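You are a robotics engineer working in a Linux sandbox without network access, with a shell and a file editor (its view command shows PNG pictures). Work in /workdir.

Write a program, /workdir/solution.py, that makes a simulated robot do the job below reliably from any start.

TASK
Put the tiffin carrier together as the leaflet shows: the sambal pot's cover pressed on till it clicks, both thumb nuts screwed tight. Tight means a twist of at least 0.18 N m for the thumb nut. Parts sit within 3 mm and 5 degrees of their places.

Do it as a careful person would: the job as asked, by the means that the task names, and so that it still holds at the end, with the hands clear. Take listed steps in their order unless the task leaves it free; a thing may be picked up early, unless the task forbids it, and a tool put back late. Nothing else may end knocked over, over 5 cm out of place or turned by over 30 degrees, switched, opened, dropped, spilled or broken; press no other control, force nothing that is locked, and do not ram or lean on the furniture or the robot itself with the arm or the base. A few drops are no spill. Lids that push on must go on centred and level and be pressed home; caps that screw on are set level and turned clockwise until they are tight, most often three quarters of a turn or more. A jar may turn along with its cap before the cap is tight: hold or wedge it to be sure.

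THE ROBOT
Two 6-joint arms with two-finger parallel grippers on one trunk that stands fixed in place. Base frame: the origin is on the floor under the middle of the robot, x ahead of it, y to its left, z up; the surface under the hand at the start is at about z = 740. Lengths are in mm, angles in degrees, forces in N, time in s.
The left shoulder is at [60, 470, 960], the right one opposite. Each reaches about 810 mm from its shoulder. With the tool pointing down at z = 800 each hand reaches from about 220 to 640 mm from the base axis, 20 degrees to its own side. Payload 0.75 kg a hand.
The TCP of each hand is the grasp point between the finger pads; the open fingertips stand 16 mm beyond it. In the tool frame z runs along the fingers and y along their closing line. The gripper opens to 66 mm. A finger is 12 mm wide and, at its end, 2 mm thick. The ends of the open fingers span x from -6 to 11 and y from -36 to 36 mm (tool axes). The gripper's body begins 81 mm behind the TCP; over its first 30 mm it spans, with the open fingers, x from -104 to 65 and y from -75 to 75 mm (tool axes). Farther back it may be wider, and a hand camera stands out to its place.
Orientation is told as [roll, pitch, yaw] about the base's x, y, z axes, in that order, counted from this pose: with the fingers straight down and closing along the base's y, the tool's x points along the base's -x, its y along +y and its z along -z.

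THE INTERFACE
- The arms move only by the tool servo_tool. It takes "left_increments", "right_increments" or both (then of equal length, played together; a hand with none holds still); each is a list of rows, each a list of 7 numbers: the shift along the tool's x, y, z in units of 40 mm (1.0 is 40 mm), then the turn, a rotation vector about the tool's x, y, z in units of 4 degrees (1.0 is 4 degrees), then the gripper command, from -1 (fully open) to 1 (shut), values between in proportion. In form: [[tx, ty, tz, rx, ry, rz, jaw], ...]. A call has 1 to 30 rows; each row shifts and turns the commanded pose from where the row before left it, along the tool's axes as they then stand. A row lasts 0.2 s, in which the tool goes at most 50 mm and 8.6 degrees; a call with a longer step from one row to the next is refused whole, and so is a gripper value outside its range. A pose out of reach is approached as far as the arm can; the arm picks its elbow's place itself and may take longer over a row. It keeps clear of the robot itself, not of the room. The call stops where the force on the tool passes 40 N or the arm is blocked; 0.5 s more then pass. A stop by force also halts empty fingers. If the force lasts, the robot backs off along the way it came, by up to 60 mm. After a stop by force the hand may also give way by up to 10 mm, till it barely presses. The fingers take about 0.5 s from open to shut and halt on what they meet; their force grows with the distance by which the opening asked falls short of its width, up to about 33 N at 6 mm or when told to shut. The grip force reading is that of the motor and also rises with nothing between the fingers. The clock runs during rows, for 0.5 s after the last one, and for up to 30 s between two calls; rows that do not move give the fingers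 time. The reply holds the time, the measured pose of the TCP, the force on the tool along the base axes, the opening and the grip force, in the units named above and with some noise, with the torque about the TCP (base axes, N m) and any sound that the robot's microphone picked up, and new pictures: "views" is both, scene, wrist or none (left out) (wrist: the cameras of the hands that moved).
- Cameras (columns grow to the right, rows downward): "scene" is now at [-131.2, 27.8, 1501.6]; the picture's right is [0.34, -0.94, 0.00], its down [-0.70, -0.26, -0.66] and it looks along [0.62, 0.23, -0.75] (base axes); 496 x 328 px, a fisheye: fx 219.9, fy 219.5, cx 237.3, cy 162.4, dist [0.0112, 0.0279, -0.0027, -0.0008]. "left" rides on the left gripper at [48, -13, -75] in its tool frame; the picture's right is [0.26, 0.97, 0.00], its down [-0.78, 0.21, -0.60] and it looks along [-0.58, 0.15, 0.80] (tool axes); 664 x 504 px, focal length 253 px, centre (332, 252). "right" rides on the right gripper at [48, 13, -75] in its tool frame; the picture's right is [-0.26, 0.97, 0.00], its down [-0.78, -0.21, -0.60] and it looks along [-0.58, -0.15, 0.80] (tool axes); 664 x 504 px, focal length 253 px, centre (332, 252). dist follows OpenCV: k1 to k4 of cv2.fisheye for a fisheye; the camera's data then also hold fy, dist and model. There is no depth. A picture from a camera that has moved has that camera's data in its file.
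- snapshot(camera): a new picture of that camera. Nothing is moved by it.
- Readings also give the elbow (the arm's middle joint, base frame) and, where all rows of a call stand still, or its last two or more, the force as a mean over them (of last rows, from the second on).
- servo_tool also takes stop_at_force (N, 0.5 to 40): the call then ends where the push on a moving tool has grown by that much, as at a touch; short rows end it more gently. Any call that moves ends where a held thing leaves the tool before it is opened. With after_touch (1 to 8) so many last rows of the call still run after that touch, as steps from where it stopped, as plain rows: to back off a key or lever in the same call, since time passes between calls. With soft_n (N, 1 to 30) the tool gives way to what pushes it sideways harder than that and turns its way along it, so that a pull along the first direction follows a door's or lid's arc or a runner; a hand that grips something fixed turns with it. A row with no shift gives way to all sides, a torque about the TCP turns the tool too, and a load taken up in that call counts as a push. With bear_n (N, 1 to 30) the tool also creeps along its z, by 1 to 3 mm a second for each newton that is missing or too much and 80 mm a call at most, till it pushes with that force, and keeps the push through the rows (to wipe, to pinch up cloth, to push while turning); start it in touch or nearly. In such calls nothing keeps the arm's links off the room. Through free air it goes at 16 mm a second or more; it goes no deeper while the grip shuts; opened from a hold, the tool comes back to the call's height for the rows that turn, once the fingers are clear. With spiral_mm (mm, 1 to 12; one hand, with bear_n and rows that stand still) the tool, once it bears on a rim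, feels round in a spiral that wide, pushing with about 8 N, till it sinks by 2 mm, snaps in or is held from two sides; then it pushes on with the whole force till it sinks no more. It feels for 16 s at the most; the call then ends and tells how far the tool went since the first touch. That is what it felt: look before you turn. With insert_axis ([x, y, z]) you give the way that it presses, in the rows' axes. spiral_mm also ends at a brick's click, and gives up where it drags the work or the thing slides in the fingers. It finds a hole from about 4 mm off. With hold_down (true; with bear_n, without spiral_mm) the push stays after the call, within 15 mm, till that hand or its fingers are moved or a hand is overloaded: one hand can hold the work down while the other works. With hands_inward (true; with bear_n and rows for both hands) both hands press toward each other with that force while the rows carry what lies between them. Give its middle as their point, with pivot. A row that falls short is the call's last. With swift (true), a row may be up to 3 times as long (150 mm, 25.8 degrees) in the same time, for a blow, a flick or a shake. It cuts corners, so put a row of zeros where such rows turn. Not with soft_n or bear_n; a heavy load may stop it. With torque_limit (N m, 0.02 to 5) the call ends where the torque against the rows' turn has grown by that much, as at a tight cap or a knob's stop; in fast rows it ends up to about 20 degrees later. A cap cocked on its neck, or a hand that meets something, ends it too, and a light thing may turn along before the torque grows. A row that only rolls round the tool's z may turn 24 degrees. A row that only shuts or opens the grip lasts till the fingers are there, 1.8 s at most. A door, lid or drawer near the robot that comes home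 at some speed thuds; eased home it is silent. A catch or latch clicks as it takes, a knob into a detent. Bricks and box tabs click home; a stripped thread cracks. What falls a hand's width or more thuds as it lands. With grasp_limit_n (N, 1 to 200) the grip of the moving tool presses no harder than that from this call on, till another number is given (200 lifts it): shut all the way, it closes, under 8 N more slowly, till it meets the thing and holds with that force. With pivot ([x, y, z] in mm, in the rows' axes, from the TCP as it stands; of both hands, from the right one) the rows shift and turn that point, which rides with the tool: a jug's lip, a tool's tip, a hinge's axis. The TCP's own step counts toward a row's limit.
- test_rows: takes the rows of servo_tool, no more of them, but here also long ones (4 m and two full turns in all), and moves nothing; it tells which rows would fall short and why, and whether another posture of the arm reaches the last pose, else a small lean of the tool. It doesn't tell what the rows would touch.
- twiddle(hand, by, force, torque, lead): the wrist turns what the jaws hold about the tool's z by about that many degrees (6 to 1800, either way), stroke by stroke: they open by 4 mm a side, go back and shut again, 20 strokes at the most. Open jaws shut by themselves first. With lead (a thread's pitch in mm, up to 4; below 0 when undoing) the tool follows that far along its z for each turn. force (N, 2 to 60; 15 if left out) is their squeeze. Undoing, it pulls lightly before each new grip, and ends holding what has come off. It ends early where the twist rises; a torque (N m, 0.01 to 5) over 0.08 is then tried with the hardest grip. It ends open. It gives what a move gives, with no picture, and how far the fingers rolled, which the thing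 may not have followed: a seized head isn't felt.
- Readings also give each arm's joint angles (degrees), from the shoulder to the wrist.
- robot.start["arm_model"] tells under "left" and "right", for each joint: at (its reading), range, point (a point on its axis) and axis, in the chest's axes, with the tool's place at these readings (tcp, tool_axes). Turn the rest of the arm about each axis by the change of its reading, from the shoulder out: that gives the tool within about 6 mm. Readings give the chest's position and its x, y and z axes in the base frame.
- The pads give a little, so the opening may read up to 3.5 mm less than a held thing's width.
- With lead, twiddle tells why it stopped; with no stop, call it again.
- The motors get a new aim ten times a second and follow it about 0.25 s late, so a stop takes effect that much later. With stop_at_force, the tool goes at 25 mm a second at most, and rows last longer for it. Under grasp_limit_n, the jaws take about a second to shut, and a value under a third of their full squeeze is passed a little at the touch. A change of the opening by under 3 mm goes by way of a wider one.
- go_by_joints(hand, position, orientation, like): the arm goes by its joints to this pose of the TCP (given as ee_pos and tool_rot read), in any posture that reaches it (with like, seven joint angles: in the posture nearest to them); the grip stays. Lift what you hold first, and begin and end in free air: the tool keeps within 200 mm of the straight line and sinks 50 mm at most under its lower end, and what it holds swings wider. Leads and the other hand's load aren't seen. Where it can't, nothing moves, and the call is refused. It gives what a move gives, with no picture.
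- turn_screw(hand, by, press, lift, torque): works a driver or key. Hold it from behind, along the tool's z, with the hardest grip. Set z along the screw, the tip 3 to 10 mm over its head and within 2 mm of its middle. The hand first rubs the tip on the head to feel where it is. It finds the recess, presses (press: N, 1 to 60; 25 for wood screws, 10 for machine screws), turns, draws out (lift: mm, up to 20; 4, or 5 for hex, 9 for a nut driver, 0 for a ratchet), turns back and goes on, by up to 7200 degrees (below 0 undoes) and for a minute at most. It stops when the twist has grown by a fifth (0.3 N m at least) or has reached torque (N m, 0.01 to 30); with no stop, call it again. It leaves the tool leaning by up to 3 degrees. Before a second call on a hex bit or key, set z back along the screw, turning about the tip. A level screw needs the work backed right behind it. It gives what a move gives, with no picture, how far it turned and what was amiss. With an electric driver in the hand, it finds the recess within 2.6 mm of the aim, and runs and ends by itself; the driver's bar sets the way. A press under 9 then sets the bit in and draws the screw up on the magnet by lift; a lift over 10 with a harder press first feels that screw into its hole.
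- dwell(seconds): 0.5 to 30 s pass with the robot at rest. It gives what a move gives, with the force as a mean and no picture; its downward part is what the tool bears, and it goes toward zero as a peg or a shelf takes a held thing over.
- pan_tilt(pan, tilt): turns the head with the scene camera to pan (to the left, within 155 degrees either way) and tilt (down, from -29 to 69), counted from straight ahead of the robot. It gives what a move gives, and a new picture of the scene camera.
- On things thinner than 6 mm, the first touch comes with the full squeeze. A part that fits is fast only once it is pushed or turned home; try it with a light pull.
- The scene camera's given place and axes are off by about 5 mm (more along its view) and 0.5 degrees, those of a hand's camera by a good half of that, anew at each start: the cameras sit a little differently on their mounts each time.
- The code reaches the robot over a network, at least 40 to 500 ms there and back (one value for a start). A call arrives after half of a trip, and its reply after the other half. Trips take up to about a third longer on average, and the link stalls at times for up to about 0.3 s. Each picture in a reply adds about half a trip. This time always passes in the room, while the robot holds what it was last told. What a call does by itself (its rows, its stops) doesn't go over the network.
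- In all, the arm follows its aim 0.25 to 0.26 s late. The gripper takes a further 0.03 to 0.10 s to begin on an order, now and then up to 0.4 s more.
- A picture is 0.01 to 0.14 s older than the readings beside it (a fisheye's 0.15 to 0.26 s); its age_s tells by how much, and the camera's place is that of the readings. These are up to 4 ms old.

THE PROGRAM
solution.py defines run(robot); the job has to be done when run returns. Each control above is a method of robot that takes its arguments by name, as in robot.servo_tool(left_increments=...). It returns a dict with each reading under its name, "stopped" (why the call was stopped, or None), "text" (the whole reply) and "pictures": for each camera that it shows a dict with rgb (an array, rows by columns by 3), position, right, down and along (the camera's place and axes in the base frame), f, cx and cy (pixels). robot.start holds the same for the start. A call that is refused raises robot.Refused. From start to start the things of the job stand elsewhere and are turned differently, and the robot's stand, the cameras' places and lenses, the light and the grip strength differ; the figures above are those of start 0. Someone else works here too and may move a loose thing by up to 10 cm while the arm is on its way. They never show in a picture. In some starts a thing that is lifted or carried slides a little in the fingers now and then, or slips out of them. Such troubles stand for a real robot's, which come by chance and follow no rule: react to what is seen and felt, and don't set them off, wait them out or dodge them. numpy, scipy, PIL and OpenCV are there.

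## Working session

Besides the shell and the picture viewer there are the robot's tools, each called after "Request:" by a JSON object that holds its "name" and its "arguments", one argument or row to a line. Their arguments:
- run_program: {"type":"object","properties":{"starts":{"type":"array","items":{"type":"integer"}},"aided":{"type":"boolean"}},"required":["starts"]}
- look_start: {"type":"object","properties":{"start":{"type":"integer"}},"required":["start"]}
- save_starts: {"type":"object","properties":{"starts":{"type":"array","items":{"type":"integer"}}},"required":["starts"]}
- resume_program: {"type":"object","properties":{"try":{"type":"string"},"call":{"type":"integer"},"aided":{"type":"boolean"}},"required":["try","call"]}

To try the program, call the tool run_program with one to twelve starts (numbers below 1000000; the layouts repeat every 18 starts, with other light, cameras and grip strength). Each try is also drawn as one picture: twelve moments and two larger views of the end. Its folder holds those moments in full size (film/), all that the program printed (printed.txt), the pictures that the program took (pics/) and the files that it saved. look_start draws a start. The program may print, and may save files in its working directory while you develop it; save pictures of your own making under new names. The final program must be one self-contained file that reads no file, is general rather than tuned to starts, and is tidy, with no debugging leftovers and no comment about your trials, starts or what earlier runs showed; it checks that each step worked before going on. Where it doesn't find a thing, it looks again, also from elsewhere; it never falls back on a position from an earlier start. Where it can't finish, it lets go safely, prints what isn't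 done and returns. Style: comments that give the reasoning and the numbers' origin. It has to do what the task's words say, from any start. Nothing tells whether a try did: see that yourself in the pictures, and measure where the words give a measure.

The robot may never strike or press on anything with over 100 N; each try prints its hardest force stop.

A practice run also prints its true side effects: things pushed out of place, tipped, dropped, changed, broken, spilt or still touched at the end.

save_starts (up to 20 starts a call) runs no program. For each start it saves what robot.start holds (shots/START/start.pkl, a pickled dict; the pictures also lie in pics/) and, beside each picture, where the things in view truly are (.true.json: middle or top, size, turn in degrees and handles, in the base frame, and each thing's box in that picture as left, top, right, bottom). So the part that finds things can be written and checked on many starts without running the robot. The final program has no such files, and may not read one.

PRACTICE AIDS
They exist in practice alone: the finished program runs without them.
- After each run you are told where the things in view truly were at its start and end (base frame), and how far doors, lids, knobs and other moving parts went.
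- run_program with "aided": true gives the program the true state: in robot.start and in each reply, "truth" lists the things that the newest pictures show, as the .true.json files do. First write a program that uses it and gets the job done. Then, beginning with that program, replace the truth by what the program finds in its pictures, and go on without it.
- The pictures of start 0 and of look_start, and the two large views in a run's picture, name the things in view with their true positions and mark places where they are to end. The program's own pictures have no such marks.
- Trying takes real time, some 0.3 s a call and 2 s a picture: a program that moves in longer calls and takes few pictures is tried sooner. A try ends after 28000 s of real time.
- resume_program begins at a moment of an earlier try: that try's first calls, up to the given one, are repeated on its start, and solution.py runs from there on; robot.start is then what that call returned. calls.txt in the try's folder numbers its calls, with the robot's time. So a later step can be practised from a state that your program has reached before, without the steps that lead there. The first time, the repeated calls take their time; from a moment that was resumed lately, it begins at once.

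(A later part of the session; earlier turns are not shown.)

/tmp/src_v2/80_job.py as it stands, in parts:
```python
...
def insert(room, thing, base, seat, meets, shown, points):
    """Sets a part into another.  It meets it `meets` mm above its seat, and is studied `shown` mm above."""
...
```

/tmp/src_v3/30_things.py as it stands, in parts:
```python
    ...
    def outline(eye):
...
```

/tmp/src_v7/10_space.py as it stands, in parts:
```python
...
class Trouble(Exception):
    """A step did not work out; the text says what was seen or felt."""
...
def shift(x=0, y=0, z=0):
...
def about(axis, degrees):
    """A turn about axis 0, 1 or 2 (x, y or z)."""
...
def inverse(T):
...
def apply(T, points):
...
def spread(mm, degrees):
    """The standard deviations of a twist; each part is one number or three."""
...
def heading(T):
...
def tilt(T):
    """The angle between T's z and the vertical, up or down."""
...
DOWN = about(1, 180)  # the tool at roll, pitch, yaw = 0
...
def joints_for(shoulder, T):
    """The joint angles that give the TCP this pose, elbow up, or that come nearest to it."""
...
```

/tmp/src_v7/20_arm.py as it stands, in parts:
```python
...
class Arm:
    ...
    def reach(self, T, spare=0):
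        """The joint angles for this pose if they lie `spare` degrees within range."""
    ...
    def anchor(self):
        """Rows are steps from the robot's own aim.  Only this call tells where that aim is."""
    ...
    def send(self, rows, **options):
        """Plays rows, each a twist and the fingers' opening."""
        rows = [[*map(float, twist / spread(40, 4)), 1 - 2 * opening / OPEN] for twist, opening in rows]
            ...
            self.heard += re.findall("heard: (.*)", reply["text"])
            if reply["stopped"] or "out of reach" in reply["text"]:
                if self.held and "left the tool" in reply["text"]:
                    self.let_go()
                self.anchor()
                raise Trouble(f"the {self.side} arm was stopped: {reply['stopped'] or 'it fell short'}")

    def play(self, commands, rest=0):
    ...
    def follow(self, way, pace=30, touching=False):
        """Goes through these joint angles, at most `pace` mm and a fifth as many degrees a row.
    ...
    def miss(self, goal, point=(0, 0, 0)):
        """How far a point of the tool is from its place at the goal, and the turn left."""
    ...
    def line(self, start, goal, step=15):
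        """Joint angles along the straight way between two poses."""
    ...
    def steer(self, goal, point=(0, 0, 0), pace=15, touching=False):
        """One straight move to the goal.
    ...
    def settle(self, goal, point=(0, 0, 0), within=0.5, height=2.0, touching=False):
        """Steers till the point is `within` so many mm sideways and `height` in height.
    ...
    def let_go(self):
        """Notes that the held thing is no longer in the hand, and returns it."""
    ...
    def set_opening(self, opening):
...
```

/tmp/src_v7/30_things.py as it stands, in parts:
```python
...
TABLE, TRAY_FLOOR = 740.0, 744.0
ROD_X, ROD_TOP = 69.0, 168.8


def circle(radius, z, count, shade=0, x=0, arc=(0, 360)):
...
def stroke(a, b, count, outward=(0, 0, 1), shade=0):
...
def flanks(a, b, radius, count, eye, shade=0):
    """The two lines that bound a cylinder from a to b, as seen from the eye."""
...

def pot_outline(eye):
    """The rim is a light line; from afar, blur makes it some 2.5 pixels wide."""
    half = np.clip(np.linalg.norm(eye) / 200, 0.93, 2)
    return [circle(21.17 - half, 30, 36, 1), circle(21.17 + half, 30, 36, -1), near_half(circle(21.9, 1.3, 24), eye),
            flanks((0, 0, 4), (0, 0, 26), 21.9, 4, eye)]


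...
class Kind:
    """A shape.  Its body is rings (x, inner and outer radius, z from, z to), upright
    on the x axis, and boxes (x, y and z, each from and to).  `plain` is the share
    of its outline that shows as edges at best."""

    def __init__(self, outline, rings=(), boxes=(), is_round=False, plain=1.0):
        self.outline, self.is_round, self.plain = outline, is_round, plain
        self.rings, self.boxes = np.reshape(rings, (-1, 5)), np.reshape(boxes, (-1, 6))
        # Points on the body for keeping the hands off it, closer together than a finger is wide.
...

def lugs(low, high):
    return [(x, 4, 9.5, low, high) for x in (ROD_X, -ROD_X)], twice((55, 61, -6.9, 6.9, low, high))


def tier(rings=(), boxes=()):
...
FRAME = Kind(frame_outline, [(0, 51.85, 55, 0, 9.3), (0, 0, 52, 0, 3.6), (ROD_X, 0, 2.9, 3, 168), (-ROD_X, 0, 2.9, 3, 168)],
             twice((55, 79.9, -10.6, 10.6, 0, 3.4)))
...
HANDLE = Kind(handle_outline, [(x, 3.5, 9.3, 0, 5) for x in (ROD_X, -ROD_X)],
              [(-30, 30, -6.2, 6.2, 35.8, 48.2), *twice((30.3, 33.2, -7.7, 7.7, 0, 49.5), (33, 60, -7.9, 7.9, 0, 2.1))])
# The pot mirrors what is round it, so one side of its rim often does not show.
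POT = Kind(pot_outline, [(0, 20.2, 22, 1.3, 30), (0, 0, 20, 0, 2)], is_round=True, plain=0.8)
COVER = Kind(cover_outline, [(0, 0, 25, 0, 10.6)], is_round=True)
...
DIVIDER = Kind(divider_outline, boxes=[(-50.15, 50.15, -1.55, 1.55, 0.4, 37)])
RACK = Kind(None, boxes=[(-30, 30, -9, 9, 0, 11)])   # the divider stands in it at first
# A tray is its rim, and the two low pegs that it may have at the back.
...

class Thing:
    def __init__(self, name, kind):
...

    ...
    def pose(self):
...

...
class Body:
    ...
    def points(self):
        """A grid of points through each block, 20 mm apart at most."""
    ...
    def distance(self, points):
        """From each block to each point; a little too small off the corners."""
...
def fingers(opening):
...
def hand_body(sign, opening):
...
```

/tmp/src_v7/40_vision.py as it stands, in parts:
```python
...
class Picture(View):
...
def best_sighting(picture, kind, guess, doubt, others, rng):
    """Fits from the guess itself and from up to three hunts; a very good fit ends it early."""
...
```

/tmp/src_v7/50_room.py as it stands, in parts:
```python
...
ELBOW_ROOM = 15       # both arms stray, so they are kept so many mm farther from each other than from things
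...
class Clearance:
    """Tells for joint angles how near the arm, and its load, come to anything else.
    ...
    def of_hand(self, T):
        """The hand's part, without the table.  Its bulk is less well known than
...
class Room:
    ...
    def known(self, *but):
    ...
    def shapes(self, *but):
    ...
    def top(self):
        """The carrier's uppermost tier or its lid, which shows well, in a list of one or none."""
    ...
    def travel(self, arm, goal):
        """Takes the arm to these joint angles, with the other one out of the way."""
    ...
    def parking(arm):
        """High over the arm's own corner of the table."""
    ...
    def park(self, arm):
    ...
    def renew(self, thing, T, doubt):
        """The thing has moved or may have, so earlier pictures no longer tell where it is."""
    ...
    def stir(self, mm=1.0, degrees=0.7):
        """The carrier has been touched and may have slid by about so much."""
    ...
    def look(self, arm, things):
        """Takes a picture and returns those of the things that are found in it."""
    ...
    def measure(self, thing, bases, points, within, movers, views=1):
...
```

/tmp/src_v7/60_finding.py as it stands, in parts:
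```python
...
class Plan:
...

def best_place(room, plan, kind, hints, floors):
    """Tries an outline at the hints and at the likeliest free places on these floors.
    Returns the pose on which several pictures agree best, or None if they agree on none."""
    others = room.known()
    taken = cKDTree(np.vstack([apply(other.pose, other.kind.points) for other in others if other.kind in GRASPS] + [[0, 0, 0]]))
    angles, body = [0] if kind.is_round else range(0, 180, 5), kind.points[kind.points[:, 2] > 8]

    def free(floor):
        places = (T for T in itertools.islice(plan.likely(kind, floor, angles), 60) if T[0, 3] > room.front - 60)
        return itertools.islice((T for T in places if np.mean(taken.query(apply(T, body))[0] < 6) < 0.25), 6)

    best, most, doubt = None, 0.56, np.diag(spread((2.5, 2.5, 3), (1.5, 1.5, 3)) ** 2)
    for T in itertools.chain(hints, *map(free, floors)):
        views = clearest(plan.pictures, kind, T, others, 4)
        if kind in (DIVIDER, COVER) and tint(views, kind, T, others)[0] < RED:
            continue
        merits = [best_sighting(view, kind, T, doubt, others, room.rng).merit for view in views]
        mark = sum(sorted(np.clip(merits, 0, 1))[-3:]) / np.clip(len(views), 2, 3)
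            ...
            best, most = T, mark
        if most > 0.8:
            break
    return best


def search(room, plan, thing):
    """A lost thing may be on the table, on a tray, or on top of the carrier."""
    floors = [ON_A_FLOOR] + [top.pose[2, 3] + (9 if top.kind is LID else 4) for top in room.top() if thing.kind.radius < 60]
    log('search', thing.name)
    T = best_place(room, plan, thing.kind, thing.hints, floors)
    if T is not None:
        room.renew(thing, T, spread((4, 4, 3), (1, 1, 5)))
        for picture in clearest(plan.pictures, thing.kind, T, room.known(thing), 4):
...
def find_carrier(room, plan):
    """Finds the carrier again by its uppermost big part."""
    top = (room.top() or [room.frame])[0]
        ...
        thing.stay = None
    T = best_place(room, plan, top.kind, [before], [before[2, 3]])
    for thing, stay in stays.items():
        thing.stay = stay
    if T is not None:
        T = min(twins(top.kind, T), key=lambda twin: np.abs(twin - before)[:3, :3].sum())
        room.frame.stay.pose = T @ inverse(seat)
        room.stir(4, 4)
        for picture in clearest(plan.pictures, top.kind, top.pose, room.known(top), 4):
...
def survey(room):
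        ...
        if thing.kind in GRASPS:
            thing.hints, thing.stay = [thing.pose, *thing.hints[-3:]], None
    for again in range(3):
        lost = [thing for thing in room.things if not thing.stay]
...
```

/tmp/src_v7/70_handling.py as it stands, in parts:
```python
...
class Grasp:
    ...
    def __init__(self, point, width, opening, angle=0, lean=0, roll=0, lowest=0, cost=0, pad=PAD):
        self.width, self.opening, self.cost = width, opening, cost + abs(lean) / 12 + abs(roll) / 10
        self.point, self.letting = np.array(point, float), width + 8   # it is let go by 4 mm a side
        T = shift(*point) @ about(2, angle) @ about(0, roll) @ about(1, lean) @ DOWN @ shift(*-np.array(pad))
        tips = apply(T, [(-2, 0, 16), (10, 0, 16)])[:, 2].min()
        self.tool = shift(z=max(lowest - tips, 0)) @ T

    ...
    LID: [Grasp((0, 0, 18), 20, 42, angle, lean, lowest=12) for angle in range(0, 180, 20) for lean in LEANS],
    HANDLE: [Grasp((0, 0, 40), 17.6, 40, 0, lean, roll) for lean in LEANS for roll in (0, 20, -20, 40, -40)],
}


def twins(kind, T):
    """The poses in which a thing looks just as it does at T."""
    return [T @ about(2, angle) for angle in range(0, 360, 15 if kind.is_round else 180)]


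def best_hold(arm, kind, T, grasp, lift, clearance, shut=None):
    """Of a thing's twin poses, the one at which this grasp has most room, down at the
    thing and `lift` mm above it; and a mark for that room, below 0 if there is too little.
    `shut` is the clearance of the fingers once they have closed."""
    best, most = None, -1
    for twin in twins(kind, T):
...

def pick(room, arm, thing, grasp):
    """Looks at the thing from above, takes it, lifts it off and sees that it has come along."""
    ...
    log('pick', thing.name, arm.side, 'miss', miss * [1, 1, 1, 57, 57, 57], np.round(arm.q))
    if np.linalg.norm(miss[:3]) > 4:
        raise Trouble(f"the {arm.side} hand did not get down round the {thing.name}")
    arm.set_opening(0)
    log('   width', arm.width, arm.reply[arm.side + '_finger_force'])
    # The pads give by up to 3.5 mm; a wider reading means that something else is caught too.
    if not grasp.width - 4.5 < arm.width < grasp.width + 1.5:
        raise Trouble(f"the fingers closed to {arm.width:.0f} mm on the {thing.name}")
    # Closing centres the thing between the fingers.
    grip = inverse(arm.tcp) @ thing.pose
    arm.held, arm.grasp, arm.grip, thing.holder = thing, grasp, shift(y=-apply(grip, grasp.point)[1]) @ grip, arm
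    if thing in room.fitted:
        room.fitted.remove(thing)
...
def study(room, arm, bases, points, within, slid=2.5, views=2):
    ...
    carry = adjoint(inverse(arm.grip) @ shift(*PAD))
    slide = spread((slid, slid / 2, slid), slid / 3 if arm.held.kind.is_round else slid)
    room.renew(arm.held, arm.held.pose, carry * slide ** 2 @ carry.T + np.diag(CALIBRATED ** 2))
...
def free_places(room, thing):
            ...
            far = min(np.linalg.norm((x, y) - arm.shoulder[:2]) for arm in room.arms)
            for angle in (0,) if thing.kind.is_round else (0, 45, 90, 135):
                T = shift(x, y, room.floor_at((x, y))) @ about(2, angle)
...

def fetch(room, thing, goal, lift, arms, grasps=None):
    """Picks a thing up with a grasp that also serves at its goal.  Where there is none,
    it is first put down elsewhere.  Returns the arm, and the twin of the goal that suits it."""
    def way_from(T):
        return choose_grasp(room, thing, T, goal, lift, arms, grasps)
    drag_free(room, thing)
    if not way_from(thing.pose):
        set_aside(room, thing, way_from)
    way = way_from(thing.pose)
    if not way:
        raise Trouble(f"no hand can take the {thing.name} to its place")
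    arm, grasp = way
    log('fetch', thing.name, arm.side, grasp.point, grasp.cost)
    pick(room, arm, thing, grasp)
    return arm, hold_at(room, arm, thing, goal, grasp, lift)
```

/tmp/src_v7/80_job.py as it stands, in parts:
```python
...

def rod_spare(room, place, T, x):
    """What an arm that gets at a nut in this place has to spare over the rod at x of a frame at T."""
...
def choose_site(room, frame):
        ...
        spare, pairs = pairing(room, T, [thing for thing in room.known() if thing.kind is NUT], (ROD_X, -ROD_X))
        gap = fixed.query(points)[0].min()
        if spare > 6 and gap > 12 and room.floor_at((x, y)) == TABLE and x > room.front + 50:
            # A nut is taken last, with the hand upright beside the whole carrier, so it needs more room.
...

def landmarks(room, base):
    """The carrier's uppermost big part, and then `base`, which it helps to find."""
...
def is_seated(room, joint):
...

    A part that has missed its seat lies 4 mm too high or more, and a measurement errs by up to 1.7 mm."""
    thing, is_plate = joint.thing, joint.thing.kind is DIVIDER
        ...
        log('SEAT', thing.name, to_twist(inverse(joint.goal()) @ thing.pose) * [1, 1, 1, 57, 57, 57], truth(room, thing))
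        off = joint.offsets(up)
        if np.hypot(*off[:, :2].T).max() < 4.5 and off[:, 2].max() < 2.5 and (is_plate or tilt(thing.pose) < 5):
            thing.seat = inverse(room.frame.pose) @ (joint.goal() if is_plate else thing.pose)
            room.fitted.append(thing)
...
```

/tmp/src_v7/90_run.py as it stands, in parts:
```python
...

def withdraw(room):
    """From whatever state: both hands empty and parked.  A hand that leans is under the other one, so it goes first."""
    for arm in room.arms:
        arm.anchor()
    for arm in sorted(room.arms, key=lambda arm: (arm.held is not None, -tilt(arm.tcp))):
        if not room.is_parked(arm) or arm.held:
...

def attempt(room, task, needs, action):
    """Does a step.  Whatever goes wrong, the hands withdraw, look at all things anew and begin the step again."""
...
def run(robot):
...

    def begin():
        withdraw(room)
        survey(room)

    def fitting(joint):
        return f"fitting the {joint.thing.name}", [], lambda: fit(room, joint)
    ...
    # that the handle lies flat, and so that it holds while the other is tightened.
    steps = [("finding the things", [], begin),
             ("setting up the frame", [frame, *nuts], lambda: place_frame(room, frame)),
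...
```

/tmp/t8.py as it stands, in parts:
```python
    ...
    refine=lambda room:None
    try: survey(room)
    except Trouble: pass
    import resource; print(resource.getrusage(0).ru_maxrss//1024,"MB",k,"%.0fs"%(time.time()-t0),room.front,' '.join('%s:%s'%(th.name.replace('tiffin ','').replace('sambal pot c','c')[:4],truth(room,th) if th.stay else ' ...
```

```bash
cd /workdir; cat > /tmp/ed.py <<'E'
def sub(f,a,b,n=1):
    p='/workdir/src/'+f; s=open(p).read(); assert s.count(a)==n,(f,a[:60],s.count(a)); open(p,'w').write(s.replace(a,b))
E
python3 - <<'E'
exec(open('/tmp/ed.py').read())
# lost load, both hands
sub('20_arm.py','''            if reply["stopped"] or "out of reach" in reply["text"]:
                if self.held and "left the tool" in reply["text"]:
                    self.let_go()
                self.anchor()
                raise Trouble(f"the {self.side} arm was stopped: {reply['stopped'] or 'it fell short'}")
''','''            for arm in (self, self.other):
                if arm.held and (arm.width < arm.grasp.width / 3 or f"{arm.side} hand): the held thing left" in reply["text"]):
                    raise Trouble(f"the {arm.let_go().name} has slipped out of the {arm.side} hand")
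            if reply["stopped"] or "out of reach" in reply["text"]:
                self.anchor()
                raise Trouble(f"the {self.side} arm was stopped: {reply['stopped'] or 'it fell short'}")
''')
sub('20_arm.py','''            if reply["stopped"] or "out of reach" in reply["text"]:
                self.anchor()
''','''            if reply["stopped"] or "out of reach" in reply["text"]:
''')
sub('20_arm.py','''        """Plays rows, each a twist and the fingers' opening."""''','''        """Plays rows, each a twist and the fingers' opening.  After a Trouble the arms have to be anchored anew."""''')
# kinds
sub('30_things.py','''    on the x axis, and boxes (x, y and z, each from and to).  `plain` is the share
    of its outline that shows as edges at best."""

    def __init__(self, outline, rings=(), boxes=(), is_round=False, plain=1.0):
        self.outline, self.is_round, self.plain = outline, is_round, plain
''','''    on the x axis, and boxes (x, y and z, each from and to).  It looks the same after a turn
    by `period` degrees.  `plain` is the share of its outline that shows as edges at best."""

    def __init__(self, outline, rings=(), boxes=(), period=180, plain=1.0):
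        self.outline, self.period, self.plain = outline, period, plain
        self.upright, self.rest = self, np.eye(4)   # see Fallen
''')
sub('30_things.py','is_round=True','period=ROUND',3)
sub('30_things.py','''ROD_X, ROD_TOP = 69.0, 168.8
''','''ROD_X, ROD_TOP = 69.0, 168.8
ROUND = 15   # degrees between the grasps that are tried on a round thing
''')
sub('30_things.py','''def lugs(low, high):''','''class Fallen:
    """The kind `upright` as it lies on its side, again with z up.  `rest` is its pose in these axes."""

    def __init__(self, upright):
        self.upright, self.outline, self.period, self.plain = upright, None, 360, upright.plain
        self.rest = shift(0, upright.height / 2, upright.points[:, 1].max()) @ about(0, 90)
        self.points = apply(self.rest, upright.points)
        self.radius, self.height = np.hypot(*self.points[:, :2].T).max(), self.points[:, 2].max()

    def edges(self, eye):
        edges, turn = self.upright.edges(apply(inverse(self.rest), eye)), self.rest[:3, :3]
        return np.c_[apply(self.rest, edges[:, :3]), edges[:, 3:6] @ turn.T, edges[:, 6:9] @ turn.T, edges[:, 9]]

    def hides(self, points, eye, grow):
        return self.upright.hides(apply(inverse(self.rest), points), apply(inverse(self.rest), eye), grow)


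def lugs(low, high):''')
sub('30_things.py','''RACK = Kind(''','''FALLEN = {kind: Fallen(kind) for kind in (HANDLE, DIVIDER)}   # these two are narrow enough to topple
RACK = Kind(''')
# finding
sub('60_finding.py','''def best_place(room, plan, kind, hints, floors):
    """Tries an outline at the hints and at the likeliest free places on these floors.
    Returns the pose on which several pictures agree best, or None if they agree on none."""
    others = room.known()
    taken = cKDTree(np.vstack([apply(other.pose, other.kind.points) for other in others if other.kind in GRASPS] + [[0, 0, 0]]))
    angles, body = [0] if kind.is_round else range(0, 180, 5), kind.points[kind.points[:, 2] > 8]

    def free(floor):
        places = (T for T in itertools.islice(plan.likely(kind, floor, angles), 60) if T[0, 3] > room.front - 60)
        return itertools.islice((T for T in places if np.mean(taken.query(apply(T, body))[0] < 6) < 0.25), 6)

    best, most, doubt = None, 0.56, np.diag(spread((2.5, 2.5, 3), (1.5, 1.5, 3)) ** 2)
    for T in itertools.chain(hints, *map(free, floors)):
        views = clearest(plan.pictures, kind, T, others, 4)
        if kind in (DIVIDER, COVER) and tint(views, kind, T, others)[0] < RED:
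            continue
''','''def best_place(room, plan, kind, hints, floors, suits=lambda T: True):
    """Tries an outline at the hints and at the likeliest free places on these floors.  Returns a mark
    up to 1 for how well several pictures agree on the best of them, and that pose; None if on none."""
    others = room.known()
    taken = cKDTree(np.vstack([apply(other.pose, other.kind.points) for other in others if other.kind in GRASPS] + [[0, 0, 0]]))
    angles = [0] if kind.period == ROUND else range(0, kind.period, 5)
    body = kind.points[kind.points[:, 2] > min(8, kind.height / 2)]

    def free(floor):
        places = (T for T in itertools.islice(plan.likely(kind, floor, angles), 60) if T[0, 3] > room.front - 60 and suits(T))
        return itertools.islice((T for T in places if np.mean(taken.query(apply(T, body))[0] < 6) < 0.25), 6)

    best, most, doubt = None, 0.56, np.diag(spread((2.5, 2.5, 3), (1.5, 1.5, 3)) ** 2)
    for T in itertools.chain(hints, *map(free, floors)):
        views = clearest(plan.pictures, kind, T, others, 4)
        if kind.upright in (DIVIDER, COVER) and tint(views, kind.upright, T @ kind.rest, others)[0] < RED:
            continue
''')
sub('60_finding.py','''        if most > 0.8:
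            break
    return best
''','''        if most > 0.8:
            break
    return most, best
''')
sub('60_finding.py','''    """A lost thing may be on the table, on a tray, or on top of the carrier."""''','''    """A lost thing may be on the table, on a tray or on top of the carrier, or have fallen over."""''')
sub('60_finding.py','''    T = best_place(room, plan, thing.kind, thing.hints, floors)
    if T is not None:
''','''    mark, T = best_place(room, plan, thing.kind, thing.hints, floors)
    if mark < 0.8 and thing.hints and thing.kind in FALLEN:
        lying = best_place(room, plan, FALLEN[thing.kind], [], floors[:1])
        if lying[0] > mark:
            thing.kind, T = FALLEN[thing.kind], lying[1]
    if T is not None:
''')
sub('60_finding.py','''    """Finds the carrier again by its uppermost big part."""''','''    """Finds the carrier again by its uppermost big part.  It is moved by 100 mm at most;
    what looks like it from farther off is a loose tier."""''')
sub('60_finding.py','''    T = best_place(room, plan, top.kind, [before], [before[2, 3]])
''','''    _, T = best_place(room, plan, top.kind, [before], [before[2, 3]], lambda T: np.linalg.norm((T - before)[:3, 3]) < 125)
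''')
sub('60_finding.py','''            thing.hints, thing.stay = [thing.pose, *thing.hints[-3:]], None
''','''            thing.hints, thing.stay, thing.kind = [thing.pose, *thing.hints[-3:]], None, thing.kind.upright
''')
# handling
sub('70_handling.py','''        self.point, self.letting = np.array(point, float), width + 8   # it is let go by 4 mm a side
''','''        self.point = np.array(point, float)
        self.letting = max(width + 8, opening - 6)   # the opening on letting go: a finger that rubs would lift the thing
''')
sub('70_handling.py','''        tips = apply(T, [(-2, 0, 16), (10, 0, 16)])[:, 2].min()
''','''        tips = apply(T, list(itertools.product((-2, 10), (opening / 2, -opening / 2), [16])))[:, 2].min()
''')
sub('70_handling.py','''    HANDLE: [Grasp((0, 0, 40), 17.6, 40, 0, lean, roll) for lean in LEANS for roll in (0, 20, -20, 40, -40)],
''','''    HANDLE: [Grasp((x, 0, 40), 17.6, 40, 0, lean, roll, cost=abs(x) / 7)
             for x in (0, 16, -16) for lean in LEANS for roll in (0, 20, -20, 40, -40)],
    # What has fallen over is taken toward one end, which leaves room for the other hand.
    # The divider is then only 3 mm high, so the fingertips go right down to the floor.
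    FALLEN[HANDLE]: [Grasp(apply(FALLEN[HANDLE].rest, (x, 0, 42)), 17.6, 32, flip, lean, roll, lowest=1)
                     for x in (16, -16) for flip in (0, 180) for lean in LEANS for roll in (0, 12, -12)],
    FALLEN[DIVIDER]: [Grasp((x, 0, 0), 36.6, 50, flip, lean, lowest=-2) for x in (38, -38) for flip in (0, 180) for lean in LEANS],
''')
sub('70_handling.py','range(0, 360, 15 if kind.is_round else 180)]','range(0, 360, kind.period)]')
sub('70_handling.py','slid / 3 if arm.held.kind.is_round else slid','slid / 3 if arm.held.kind.period == ROUND else slid')
sub('70_handling.py','(0,) if thing.kind.is_round else (0, 45, 90, 135)','range(0, thing.kind.period, 45)')
sub('70_handling.py','''def pick(room, arm, thing, grasp):''','''def seize(arm, thing, grasp):
    """Shuts the fingers on a thing, and so takes it over if the other hand has it."""
    arm.set_opening(0)
    log('   width', arm.width, arm.reply[arm.side + '_finger_force'])
    # The pads give by up to 3.5 mm; a wider reading means that something else is caught too.
    if not max(grasp.width - 4.5, grasp.width / 3) < arm.width < grasp.width + 1.5:
        raise Trouble(f"the fingers closed to {arm.width:.0f} mm on the {thing.name}")
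    if thing.holder:
        thing.holder.let_go()
    # Closing centres the thing between the fingers.
    grip = inverse(arm.tcp) @ thing.pose
    arm.held, arm.grasp, arm.grip, thing.holder = thing, grasp, shift(y=-apply(grip, grasp.point)[1]) @ grip, arm


def pick(room, arm, thing, grasp):''')
sub('70_handling.py','''    if np.linalg.norm(miss[:3]) > 4:
        raise Trouble(f"the {arm.side} hand did not get down round the {thing.name}")
    arm.set_opening(0)
    log('   width', arm.width, arm.reply[arm.side + '_finger_force'])
    # The pads give by up to 3.5 mm; a wider reading means that something else is caught too.
    if not grasp.width - 4.5 < arm.width < grasp.width + 1.5:
        raise Trouble(f"the fingers closed to {arm.width:.0f} mm on the {thing.name}")
    # Closing centres the thing between the fingers.
    grip = inverse(arm.tcp) @ thing.pose
    arm.held, arm.grasp, arm.grip, thing.holder = thing, grasp, shift(y=-apply(grip, grasp.point)[1]) @ grip, arm
''','''    if np.linalg.norm(miss[:3]) > 4.5:
        raise Trouble(f"the {arm.side} hand did not get down round the {thing.name}")
    seize(arm, thing, grasp)
''')
sub('70_handling.py','''def fetch(room, thing, goal, lift, arms, grasps=None):
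    """Picks a thing up with a grasp that also serves at its goal.  Where there is none,
    it is first put down elsewhere.  Returns the arm, and the twin of the goal that suits it."""
    def way_from(T):
        return choose_grasp(room, thing, T, goal, lift, arms, grasps)
    drag_free(room, thing)
    if not way_from(thing.pose):
        set_aside(room, thing, way_from)
    way = way_from(thing.pose)
    if not way:
        raise Trouble(f"no hand can take the {thing.name} to its place")
    arm, grasp = way
    log('fetch', thing.name, arm.side, grasp.point, grasp.cost)
    pick(room, arm, thing, grasp)
    return arm, hold_at(room, arm, thing, goal, grasp, lift)
''','''def second_grasps(room, giver, goal, lift):
    """The grasps by which the other hand can take a fallen thing from this one and bring it
    upright to its goal, the best first; each with that thing's upright pose in the giver's tool axes."""
    thing, taker, found = giver.held, giver.other, []
    kind, in_way = thing.kind.upright, [(hand_body(giver.sign, giver.width), shift(500, 0, 1000))]
    at_goal = functools.cache(lambda opening: Clearance(taker, opening, room.shapes(thing)))
    for grasp in GRASPS[kind]:
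        mark = best_hold(taker, kind, goal, grasp, lift, at_goal(grasp.letting))[1]
        beside = Clearance(taker, grasp.opening, in_way)
        for twin in twins(kind, giver.grip @ thing.kind.rest) if mark >= 0 else []:
            gap = min(beside.of_hand(in_way[0][1] @ twin @ grasp.tool @ shift(z=-back)) for back in (0, 20, 45))
            if gap > 8:
                found.append((mark - grasp.cost + min(gap, 18) / 2, grasp, twin))
    return [choice[1:] for choice in sorted(found, key=lambda choice: -choice[0])]


def meeting(room, giver, tool):
    """Joint angles for the giver, drawn by lot, at which the other hand gets to the pose `tool` of the
    giver's axes.  The hands meet above all other things, each leaning in from its own side."""
    clearance, best, most = room.clearance(giver), None, 5
    lots = room.rng.uniform((360, -120, 960, -60, 20, -180), (560, 120, 1040, 60, 70, 180), (3000, 6))
    for x, y, z, yaw, lean, roll in lots:
        T = shift(x, y, z) @ about(2, yaw) @ about(0, -lean * giver.sign) @ about(2, roll) @ DOWN
        ends = [giver.reach(T, most), giver.reach(T @ STAND_OFF, 4), giver.other.reach(T @ tool, most),
                giver.other.reach(T @ tool @ STAND_OFF, 4)]
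        if all(q is not None for q in ends) and clearance(ends[0]) > 25:
            best, most = ends[0], most + 2
    return best


def hand_over(room, giver, goal, lift):
    """A thing that was picked up on its side is passed to the other hand, which takes it by its top."""
    thing, taker = giver.held, giver.other
    study(room, giver, [], FOOT * thing.kind.radius, 2)
    for grasp, twin in second_grasps(room, giver, goal, lift)[:12]:
        q = meeting(room, giver, twin @ grasp.tool)
        if q is not None:
            break
    else:
        raise Trouble(f"the hands find no way to pass the {thing.name}")
    upright = inverse(giver.grip) @ twin
    room.travel(giver, q)
    study(room, giver, [], FOOT * thing.kind.radius, 2, views=1)
    reach_in(room, taker, [thing.pose @ upright @ grasp.tool], grasp.opening, Clearance(taker, grasp.opening, room.shapes(thing)))
    taker.settle(thing.pose @ upright @ grasp.tool @ shift(z=-30), PAD, within=1.5, height=2)
    room.renew(thing, thing.pose, spread(2, 1))
    if not room.look(taker, [thing]):
        raise Trouble(f"the {thing.name} is not to be seen in the {giver.side} hand")
    taker.settle(thing.pose @ upright @ grasp.tool, PAD, within=1.2, height=1.5, touching=True)
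    log('hand over', taker.miss(thing.pose @ upright @ grasp.tool, PAD), grasp.point, np.round(giver.q), np.round(taker.q))
    held = Grasp(apply(upright, grasp.point), grasp.width, grasp.opening)
    seize(taker, thing, held)
    thing.kind, taker.grasp, taker.grip = thing.kind.upright, grasp, taker.grip @ upright
    giver.set_opening(giver.grasp.opening)
    giver.steer(giver.tcp @ STAND_OFF, touching=True)
    study(room, taker, [], FOOT * thing.kind.radius, 3, views=1)
    return taker


def fetch(room, thing, goal, lift, arms, grasps=None):
    """Picks a thing up with a grasp that also serves at its goal.  Where there is none,
    it is first put down elsewhere.  Returns the arm, and the twin of the goal that suits it."""
    has_fallen = thing.kind is not thing.kind.upright

    def way_from(T):
        return choose_grasp(room, thing, T, T if has_fallen else goal, lift, arms, grasps)
    drag_free(room, thing)
    if not way_from(thing.pose):
        set_aside(room, thing, way_from)
    way = way_from(thing.pose)
    if not way:
        raise Trouble(f"no hand can take the {thing.name} to its place")
    arm, grasp = way
    log('fetch', thing.name, arm.side, grasp.point, grasp.cost)
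    pick(room, arm, thing, grasp)
    if has_fallen:
        arm = hand_over(room, arm, goal, lift)
    return arm, hold_at(room, arm, thing, goal, arm.grasp, lift)
''')
# job
sub('80_job.py','''    A part that has missed its seat lies 4 mm too high or more, and a measurement errs by up to 1.7 mm."""''','''    A part that has missed its seat lies 4 mm too high or more, on one side at least.  A
    measurement errs by up to 2 mm, and in tilt by 1.5 degrees and a mm at the thing's rim."""''')
sub('80_job.py','''        off = joint.offsets(up)
        if np.hypot(*off[:, :2].T).max() < 4.5 and off[:, 2].max() < 2.5 and (is_plate or tilt(thing.pose) < 5):
''','''        off, is_level = joint.offsets(up), tilt(thing.pose) < 1.5 + np.degrees(1 / thing.kind.radius)
        if np.hypot(*off[:, :2].T).max() < 4.5 and off[:, 2].max() < 2.5 and (is_plate or is_level):
''')
sub('80_job.py','''def landmarks(room, base):''','''def draw_back(room):
    """If the carrier has been shifted, it is slid back to its site, where the hands reach the nuts.
    It is held low on a rod, between two eyes.  It may swivel about that rod, so this can take a few goes."""
    frame = room.frame
    for _ in range(4):
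        site = min(twins(FRAME, room.site), key=lambda twin: np.abs(twin - frame.pose)[:3, :3].sum())
        if np.linalg.norm(apply(site, FOOT * ROD_X) - apply(frame.pose, FOOT * ROD_X), axis=1).max() < 30:
            return
        room.stir(2, 2)
        room.measure((room.top() or [frame])[0], [], FOOT * ROD_X, 1.2, room.arms)
        grasp_tools = [about(2, flip) @ Grasp((ROD_X, 0, z), 6, 24, angle, lean).tool
                       for flip in (0, 180) for z in (72, 118) for angle in range(0, 360, 15) for lean in (0, 30, 42, 55, -30, -42, -55)]
        for arm in sorted(room.arms, key=lambda arm: np.linalg.norm(frame.pose[:3, 3] - arm.shoulder)):
            room.park(arm.other)
            there = Clearance(arm, 24, [(kind, site @ inverse(frame.pose) @ T) for kind, T in room.shapes() if False] + room.shapes(frame, *room.fitted))
            tools = [frame.pose @ tool for tool in grasp_tools
                     if arm.reach(site @ tool @ STAND_OFF, 4) is not None and arm.reach(site @ tool, 4) is not None and there.of_hand(site @ tool) > 5]
            with contextlib.suppress(Trouble):
                T = reach_in(room, arm, tools, 24, Clearance(arm, 24, room.shapes(), arm.other))
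                break
        else:
            raise Trouble("no hand has room to draw the carrier back")
        arm.settle(T @ shift(z=-25), PAD, within=1.5, height=3)
        arm.settle(T, PAD, within=1.5, height=2, touching=True)
        arm.set_opening(0)
        log('draw back', arm.side, arm.width, arm.miss(T, PAD), truth(room, frame))
        way = site @ inverse(frame.pose)
        arm.follow(list(arm.line(arm.tcp, way @ arm.tcp, step=5)), pace=4, touching=True)
        arm.follow([arm.q], touching=True)
        arm.set_opening(24)
        arm.steer(arm.tcp @ STAND_OFF, touching=True)
        frame.stay.pose = site
        room.stir(8, 12)
        room.measure((room.top() or [frame])[0], [], FOOT * ROD_X, 1.5, room.arms)
        log('   drawn', truth(room, frame))


def landmarks(room, base):''')
sub('90_run.py','''                survey(room)
            missing''','''                survey(room)
                if room.frame:
                    draw_back(room)
            missing''')
E
grep -n "is_round" src/* dev/*.py /tmp/t8.py
```

```text
(no output)
```

```bash
cd /workdir; python3 - <<'E'
exec(open('/tmp/ed.py').read())
import re
def cut(f,a,b,new):
    p='/workdir/src/'+f; s=open(p).read(); i=s.index(a); j=s.index(b,i); open(p,'w').write(s[:i]+new+s[j:])
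sub('70_handling.py','''    # Closing centres the thing between the fingers.
    grip = inverse(arm.tcp) @ thing.pose
    arm.held, arm.grasp, arm.grip, thing.holder = thing, grasp, shift(y=-apply(grip, grasp.point)[1]) @ grip, arm
''','''    arm.held, arm.grasp, arm.grip, thing.holder = thing, grasp, inverse(arm.tcp) @ thing.pose, arm
''')
sub('70_handling.py','''    seize(arm, thing, grasp)
''','''    seize(arm, thing, grasp)
    arm.grip = shift(y=-apply(arm.grip, grasp.point)[1]) @ arm.grip   # closing centres the thing between the fingers
''')
cut('70_handling.py','def second_grasps','def fetch','''def second_grasps(room, giver, goal, lift):
    """The ways in which the other hand can take a fallen thing from this one and bring it upright to
    its goal, the best first.  Each is a grasp, and the upright pose that it is meant for in the fallen axes."""
    thing, taker, found = giver.held, giver.other, []
    in_way = np.vstack([hand_body(giver.sign, opening).points for opening in (giver.width, giver.grasp.opening)])
    at_goal = functools.cache(lambda opening: Clearance(taker, opening, room.shapes(thing)))
    for grasp in GRASPS[thing.kind.upright]:
        mark = best_hold(taker, thing.kind.upright, goal, grasp, lift, at_goal(grasp.letting))[1]
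        hand = hand_body(taker.sign, grasp.opening)
        for upright in twins(thing.kind.upright, thing.kind.rest):
            tool = giver.grip @ upright @ grasp.tool
            near, far = (hand.distance(apply(inverse(T), in_way)).min() for T in (tool, tool @ STAND_OFF))
            if mark >= 0 and near > 8 and far > ELBOW_ROOM + 5:
                found.append((mark - grasp.cost + min(near, 18) / 2, grasp, upright))
    return [way[1:] for way in sorted(found, key=lambda way: -way[0])]


def meeting(room, giver, tool):
    """Joint angles for the giver, drawn by lot, at which the other hand gets to the pose `tool` of the
    giver's axes.  The hands meet above all other things, each leaning in from its own side."""
    clearance, best, spare = room.clearance(giver), None, 5
    for x, y, z, yaw, lean, roll in room.rng.uniform((360, -120, 950, -60, 20, -180), (560, 120, 1040, 60, 70, 180), (3000, 6)):
        T = shift(x, y, z) @ about(2, yaw) @ about(0, -lean * giver.sign) @ about(2, roll) @ DOWN
        if all(arm.reach(end @ back, spare) is not None
               for arm, end in ((giver, T), (giver.other, T @ tool)) for back in (shift(), STAND_OFF)):
            if clearance(giver.reach(T)) > 25:
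                best, spare = giver.reach(T), spare + 2
    return best


def hand_over(room, giver, goal, lift):
    """A thing that was picked up on its side is passed to the other hand, which takes it by its top."""
    thing, taker, points = giver.held, giver.other, FOOT * giver.held.kind.radius
    study(room, giver, [], points, 2)
    room.park(taker)
    for grasp, upright in second_grasps(room, giver, goal, lift)[:12]:
        tool = upright @ grasp.tool
        q = meeting(room, giver, giver.grip @ tool)
        if q is not None:
            break
    else:
        raise Trouble(f"the hands find no way to pass the {thing.name}")
    room.travel(giver, q)
    study(room, giver, [], points, 2, views=1)
    reach_in(room, taker, [thing.pose @ tool], grasp.opening, Clearance(taker, grasp.opening, room.shapes(thing)))
    taker.settle(thing.pose @ tool @ shift(z=-30), PAD, within=1.5)
    room.renew(thing, thing.pose, spread(2, 1))
    if not room.look(taker, [thing]):
        raise Trouble(f"the {thing.name} is not to be seen in the {giver.side} hand")
    taker.settle(thing.pose @ tool, PAD, within=1.2, height=1.5, touching=True)
    log('hand over', taker.miss(thing.pose @ tool, PAD), grasp.point, np.round(giver.q), np.round(taker.q))
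    seize(taker, thing, grasp)
    thing.kind, taker.grip = thing.kind.upright, taker.grip @ upright
    giver.set_opening(giver.grasp.opening)
    giver.steer(giver.tcp @ STAND_OFF, touching=True)
    study(room, taker, [], points, 3, views=1)


''')
sub('70_handling.py','''        arm = hand_over(room, arm, goal, lift)
    return arm, hold_at(room, arm, thing, goal, arm.grasp, lift)''','''        hand_over(room, arm, goal, lift)
    return thing.holder, hold_at(room, thing.holder, thing, goal, thing.holder.grasp, lift)''')
cut('80_job.py','def draw_back','def landmarks','''def is_shifted(room):
    return np.linalg.norm((room.frame.pose - room.site)[:2, 3]) > 30 or tightening_spare(room, room.frame.pose) < 2


def draw_back(room):
    """Slides a carrier that has been shifted back to its site, where the hands reach the nuts.  It is
    held between two eyes on the rod that has farther to go, if a hand has room there."""
    frame = room.frame
    room.stir(2, 2)
    room.measure((room.top() or [frame])[0], [], FOOT * ROD_X, 1.2, room.arms)
    site = nearest_twin(FRAME, room.site, frame.pose)
    ends = sorted(twins(FRAME, shift()), key=lambda end: -np.linalg.norm((site - frame.pose) @ end @ (ROD_X, 0, 0, 1)))
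    arms = sorted(room.arms, key=lambda arm: np.linalg.norm(frame.pose[:3, 3] - arm.shoulder))
    for end, arm in itertools.product(ends, arms):
        room.park(arm.other)
        there = Clearance(arm, 24, room.shapes(frame, *room.fitted))
        tools = [end @ Grasp((ROD_X, 0, z), 6, 24, angle, lean).tool
                 for z in (72, 118) for angle in range(0, 360, 15) for lean in (*LEANS, 55, -55)]
        tools = [frame.pose @ tool for tool in tools if there.of_hand(site @ tool) > 5
                 and all(arm.reach(site @ tool @ back, 4) is not None for back in (shift(), STAND_OFF))]
        with contextlib.suppress(Trouble):
            T = reach_in(room, arm, tools, 24, Clearance(arm, 24, room.shapes(), arm.other))
            break
    else:
        raise Trouble("no hand has room to draw the carrier back")
    arm.settle(T @ shift(z=-25), PAD, within=1.5, height=3)
    arm.settle(T, PAD, within=1.5, touching=True)
    arm.set_opening(0)
    log('draw back', arm.side, arm.width, arm.miss(T, PAD), truth(room, frame))
    if not 3 < arm.width < 8:
        raise Trouble(f"the fingers closed to {arm.width:.0f} mm on the carrier's rod")
    T = site @ inverse(frame.pose) @ arm.tcp
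    arm.follow(list(arm.line(arm.tcp, T, step=5)), pace=4, touching=True)
    arm.settle(T, PAD, within=3, height=3, touching=True)
    log('   drawn', arm.miss(T, PAD), arm.reply[arm.side + '_wrist_force'])
    frame.stay.pose = site
    room.stir(8, 8)
    arm.set_opening(24)
    arm.steer(arm.tcp @ STAND_OFF, touching=True)


''')
sub('80_job.py','''def rod_spare(room''','''def tightening_spare(room, T):
    """The least that an arm has to spare over the rod on its own side of a frame at T."""
    rods = sorted((T @ shift(x, 0, ROD_TOP) for x in (ROD_X, -ROD_X)), key=lambda rod: -rod[1, 3])
    return min(map(upright_spare, room.arms, rods))


def rod_spare(room''')
sub('80_job.py','''        gap = fixed.query(points)[0].min()
''','''        spare, gap = min(spare, tightening_spare(room, T)), fixed.query(points)[0].min()
''')
sub('60_finding.py','''        T = min(twins(top.kind, T), key=lambda twin: np.abs(twin - before)[:3, :3].sum())
        room.frame.stay.pose = T @ inverse(seat)
''','''        room.frame.stay.pose = nearest_twin(top.kind, T, before) @ inverse(seat)
''')
cut('70_handling.py','def twins','def best_hold','')
sub('30_things.py','''class Thing:''','''def twins(kind, T):
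    """The poses in which a thing looks just as it does at T."""
    return [T @ about(2, angle) for angle in range(0, 360, kind.period)]


def nearest_twin(kind, T, like):
    return min(twins(kind, T), key=lambda twin: np.abs(twin - like)[:3, :3].sum())


class Thing:''')
sub('90_run.py','''def attempt(room, task''','''def take_stock(room):
    """Empties the hands, finds all things anew and brings the carrier back to its site.
    It may swivel about the rod that it is drawn by, so that can take a few goes."""
    for goes_left in range(3, -1, -1):
        withdraw(room)
        survey(room)
        if not (goes_left and room.frame and is_shifted(room)):
            return
        draw_back(room)


def attempt(room, task''')
sub('90_run.py','''                withdraw(room)
                survey(room)
                if room.frame:
                    draw_back(room)
''','''                take_stock(room)
''')
sub('90_run.py','''    def begin():
        withdraw(room)
        survey(room)

''','')
sub('90_run.py','[], begin),','[], lambda: take_stock(room)),')
E
python3 -c "
import sys; sys.path.insert(0,'dev'); import build; exec(build.source()); print({k:(len(GRASPS[v]),v.radius,v.height) for k,v in zip('hd',FALLEN.values())})"; cat /tmp/t8.py | sed -n 9,10p | cut -c200-400; ls runs/023_start39/look15[2-9].jpg runs/023_start39/look1[6-9]*.jpg 2>/dev/null | head -5; sed -n '/^search tiffin handle/,/^search thumb/p' runs/023_start39/log.txt | grep -v "place" | head -20 | cut -c1-140
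```

```text
{'h': (84, np.float64(81.81642850947509), np.float64(17.96622036897667)), 'd': (28, np.float64(53.453461066613826), np.float64(3.1000000000000023))}


runs/023_start39/look194.jpg
runs/023_start39/look195.jpg
runs/023_start39/look196.jpg
runs/023_start39/look197.jpg
runs/023_start39/look198.jpg
search tiffin handle
   look 8 right tiffin handle match 0.91 share 1.00 [ 0.48 -5.29 -3.   -0.32  0.73  0.36] sd 6.8
   look 7 right tiffin handle match 0.71 share 1.00 [-0.02 -1.71 -0.23 -0.38 -0.08 -0.1 ] sd 1.6
   look 6 left tiffin handle match 0.72 share 0.96 [-2.74  0.24 -0.75  0.32 -0.47  0.69] sd 2.2
   look 11 right tiffin handle match 0.92 share 0.77 [-0.75  0.31 -0.34  0.19 -0.35  0.21] sd 1.3
search tier divider
   look 0 left tier divider match 0.88 share 1.00 [-0.91  2.08  0.16  2.19  1.22  2.13] sd 6.6
   look 3 left tier divider match 0.82 share 1.00 [ 1.23 -0.74  0.59 -0.73 -0.27  0.13] sd 1.6
   look 5 left tier divider match 0.84 share 0.97 [ 0.12 -1.05  1.43 -0.86 -0.45 -0.39] sd 0.9
   look 12 right tier divider match 0.67 share 1.00 [-0.22  0.61  0.85 -0.34 -0.32 -0.18] sd 1.3
search sambal pot
   look 13 right sambal pot match 1.00 share 1.00 [ 0.76  1.29 -2.43  0.25  0.09 -0.01] sd 6.7
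   look 6 left sambal pot match 1.00 share 1.00 [ 0.2  -0.51 -1.75 -0.29  0.08  0.1 ] sd 2.8
   look 11 right sambal pot match 1.00 share 1.00 [-0.36  0.17  0.25  0.4  -0.42  0.04] sd 1.5
   look 4 left sambal pot match 0.95 share 1.00 [ 0.44  0.08 -0.12 -0.19 -0.07  0.08] sd 1.2
search sambal pot cover
   look 11 right sambal pot cover match 0.84 share 1.00 [-0.25 -0.23 -1.8   1.02 -0.13  3.57] sd 6.6
   look 12 right sambal pot cover match 0.90 share 1.00 [-0.2   0.21  0.31  0.77 -0.95 -2.03] sd 1.9
   look 7 right sambal pot cover match 0.93 share 1.00 [ 0.28  0.64 -2.69 -0.47  0.35 -0.21] sd 1.0
   look 5 left sambal pot cover match 0.95 share 1.00 [-0.28 -0.41  1.02 -0.67  0.17 -0.46] sd 0.9
```

```bash
cd /workdir; cat > /tmp/t9.py <<'E'
import os; os.environ['OPENBLAS_NUM_THREADS']='1'
exec(open('/workdir/dev/replay.py').read()); KINDS['rack']=RACK
run,a,b,name=sys.argv[1],int(sys.argv[2]),int(sys.argv[3]),sys.argv[4]
r,P,others=next(records(run,lambda r:a<=r['n']<=b))
arms=[P.arm,P.screens[0][0]][::1 if P.arm.side=='left' else -1]
files=[p for p in sorted(glob.glob(f'/workdir/runs/{run}/pics/*.png'),key=lambda p:int(p.split('/')[-1].split('_')[0])) if not p.split('/')[-1].startswith('000')]
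room=Room.__new__(Room); room.arms=arms; room.rng=np.random.default_rng(0); room.front=220; room.things=[o for o in others if o.name!=name]; pics=[]
for x in arms: x.reading=joints_for(x.shoulder,Room.parking(x)); x.width=66
for f in files[a:b+1]:
    j=json.load(open(f[:-3]+'json')); j['rgb']=cv2.imread(f)[...,::-1].copy(); pics.append(Picture(arms['right' in f],j,arms))
plan=Plan(pics,2.5); K=KINDS[name]
for kind in (K,FALLEN[K]):
    t=time.time(); m,T=best_place(room,plan,kind,[],[ON_A_FLOOR]); print(m,None if T is None else (T[:3,3],heading(T)),time.time()-t)
ims=[]
for v in clearest(pics,kind,T,room.things,4):
    s=best_sighting(v,kind,T,np.diag(spread((2.5,2.5,3),(1.5,1.5,3))**2),room.things,room.rng); print(s.match,s.share); ims.append(zoom(v,kind,s.pose,room.things,s.hits))
H=max(i.shape[0] for i in ims); cv2.imwrite('/tmp/z.png',np.hstack([np.pad(i,[(0,H-i.shape[0]),(0,4),(0,0)]) for i in ims])[...,::-1])
E
python3 /tmp/t9.py 023_start39 152 165 "tiffin handle" | cut -c1-150
```

```text
   place [ 690. -375.  742.] mark 0.43 4
   place [ 630.  -147.5  742. ] mark 0.43 4
   place [612.5  32.5 742. ] mark 0.25 4
   place [622.5 -57.5 742. ] mark 0.26 4
   place [610.   0. 742.] mark 0.27 4
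   place [617.5  62.5 742. ] mark 0.33 4
0.56 None 4.315269231796265
   place [ 720.  -377.5  742. ] mark 0.56 4
   place [ 700. -425.  742.] mark 0.39 4
   place [ 707.5 -315.   742. ] mark 0.36 4
   place [ 592.5 -107.5  742. ] mark 0.30 4
   place [ 592.5 -172.5  742. ] mark 0.38 4
   place [790. 590. 742.] mark 0.28 3
0.56 None 5.2759435176849365Traceback (most recent call last):
  File "/tmp/t9.py", line 15, in <module>
    for v in clearest(pics,kind,T,room.things,4):
             ~~~~~~~~^^^^^^^^^^^^^^^^^^^^^^^^^^^
  File "<string>", line 1365, in clearest
  File "<string>", line 712, in edges_of
  File "<string>", line 42, in inverse
TypeError: 'NoneType' object is not subscriptable
```

```bash
cd /workdir; sed -i 's/^ims=\[\]/ims=[]; T=next(plan.likely(kind,ON_A_FLOOR,range(0,360,5))); print(T[:3,3],heading(T))/' /tmp/t9.py; sed -i 's/^for kind in (K,FALLEN\[K\]):/kind=FALLEN[K]\nfor kind in (K,FALLEN[K])*int(os.environ.get("B",1)):/' /tmp/t9.py; B=0 python3 /tmp/t9.py 023_start39 152 165 "tiffin handle" | cut -c1-150
```

```text
[ 720.  -377.5  742. ] 85.0
0.5802469135802469 1.0
0.6555555555555556 1.0
0.6629213483146067 1.0
0.6896551724137931 1.0
```

View /tmp/z.png

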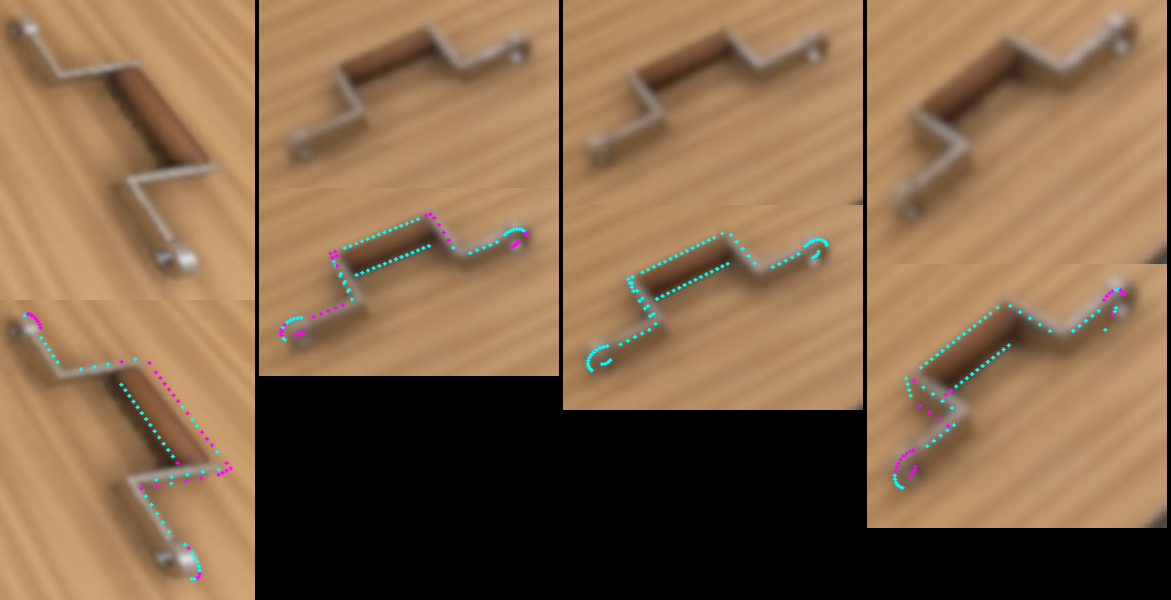

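```bash
cd /workdir; python3 - <<'E'
exec(open('/tmp/ed.py').read())
sub('30_things.py','''def pot_outline(eye):
    """The rim is a light line; from afar, blur makes it some 2.5 pixels wide."""
    half = np.clip(np.linalg.norm(eye) / 200, 0.93, 2)
''','''def half_line(mm, eye):
    """Half the width that a light line seems to have; from afar, blur makes it some 2.5 pixels wide."""
    return np.clip(np.linalg.norm(eye) / 200, mm / 2, 2)


def handle_side_outline(eye):
    """From the side, the grip shows and the edge of the strap."""
    y, half = 7.9 * np.sign(eye[1]), half_line(2.5, eye)
    strap = [edge for end, way in itertools.product((1, -1), repeat=2) for edge in (
        stroke((end * 31.75 + way * half, y, 6), (end * 31.75 + way * half, y, 32), 6, (way, 0, 0), -1),
        stroke((end * 37, y, 1 + way * half), (end * 60, y, 1 + way * half), 5, (0, 0, way), -1))]
    return [flanks((-26, 0, 42), (26, 0, 42), 8.8, 14, eye), *strap]


def pot_outline(eye):
    half = half_line(1.86, eye)
''')
sub('30_things.py','''    """The kind `upright` as it lies on its side, again with z up.  `rest` is its pose in these axes."""

    def __init__(self, upright):
        self.upright, self.outline, self.period, self.plain = upright, None, 360, upright.plain
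''','''    """The kind `upright` as it lies on its side, again with z up.  `rest` is its pose in
    these axes; the outline is given in the upright ones."""

    def __init__(self, upright, outline):
        self.upright, self.outline, self.period, self.plain = upright, outline, 360, 1.0
''')
sub('30_things.py','self.upright.edges(apply(inverse(self.rest), eye)), ','np.vstack(self.outline(apply(inverse(self.rest), eye))), ')
sub('30_things.py','FALLEN = {kind: Fallen(kind) for kind in (HANDLE, DIVIDER)}   # these two are narrow enough to topple\n',
'# These two are narrow enough to topple.\nFALLEN = {HANDLE: Fallen(HANDLE, handle_side_outline), DIVIDER: Fallen(DIVIDER, divider_outline)}\n')
E
python3 /tmp/t9.py 023_start39 152 165 "tiffin handle" | tail -n 12| cut -c1-150
```

```text
   place [ 720. -375.  742.] mark 0.76 4
   place [ 632.5 -120.   742. ] mark 0.47 4
   place [ 707.5 -312.5  742. ] mark 0.45 4
   place [ 700. -435.  742.] mark 0.45 4
   place [642.5 -12.5 742. ] mark 0.48 4
   place [645. -80. 742.] mark 0.41 4
0.7639859581480083 (array([ 720., -375.,  742.]), np.float64(85.0)) 4.421118974685669
[ 720. -375.  742.] 85.0
0.8055555555555556 1.0
0.7777777777777778 1.0
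0.7638888888888888 1.0
0.6901408450704225 1.0
```

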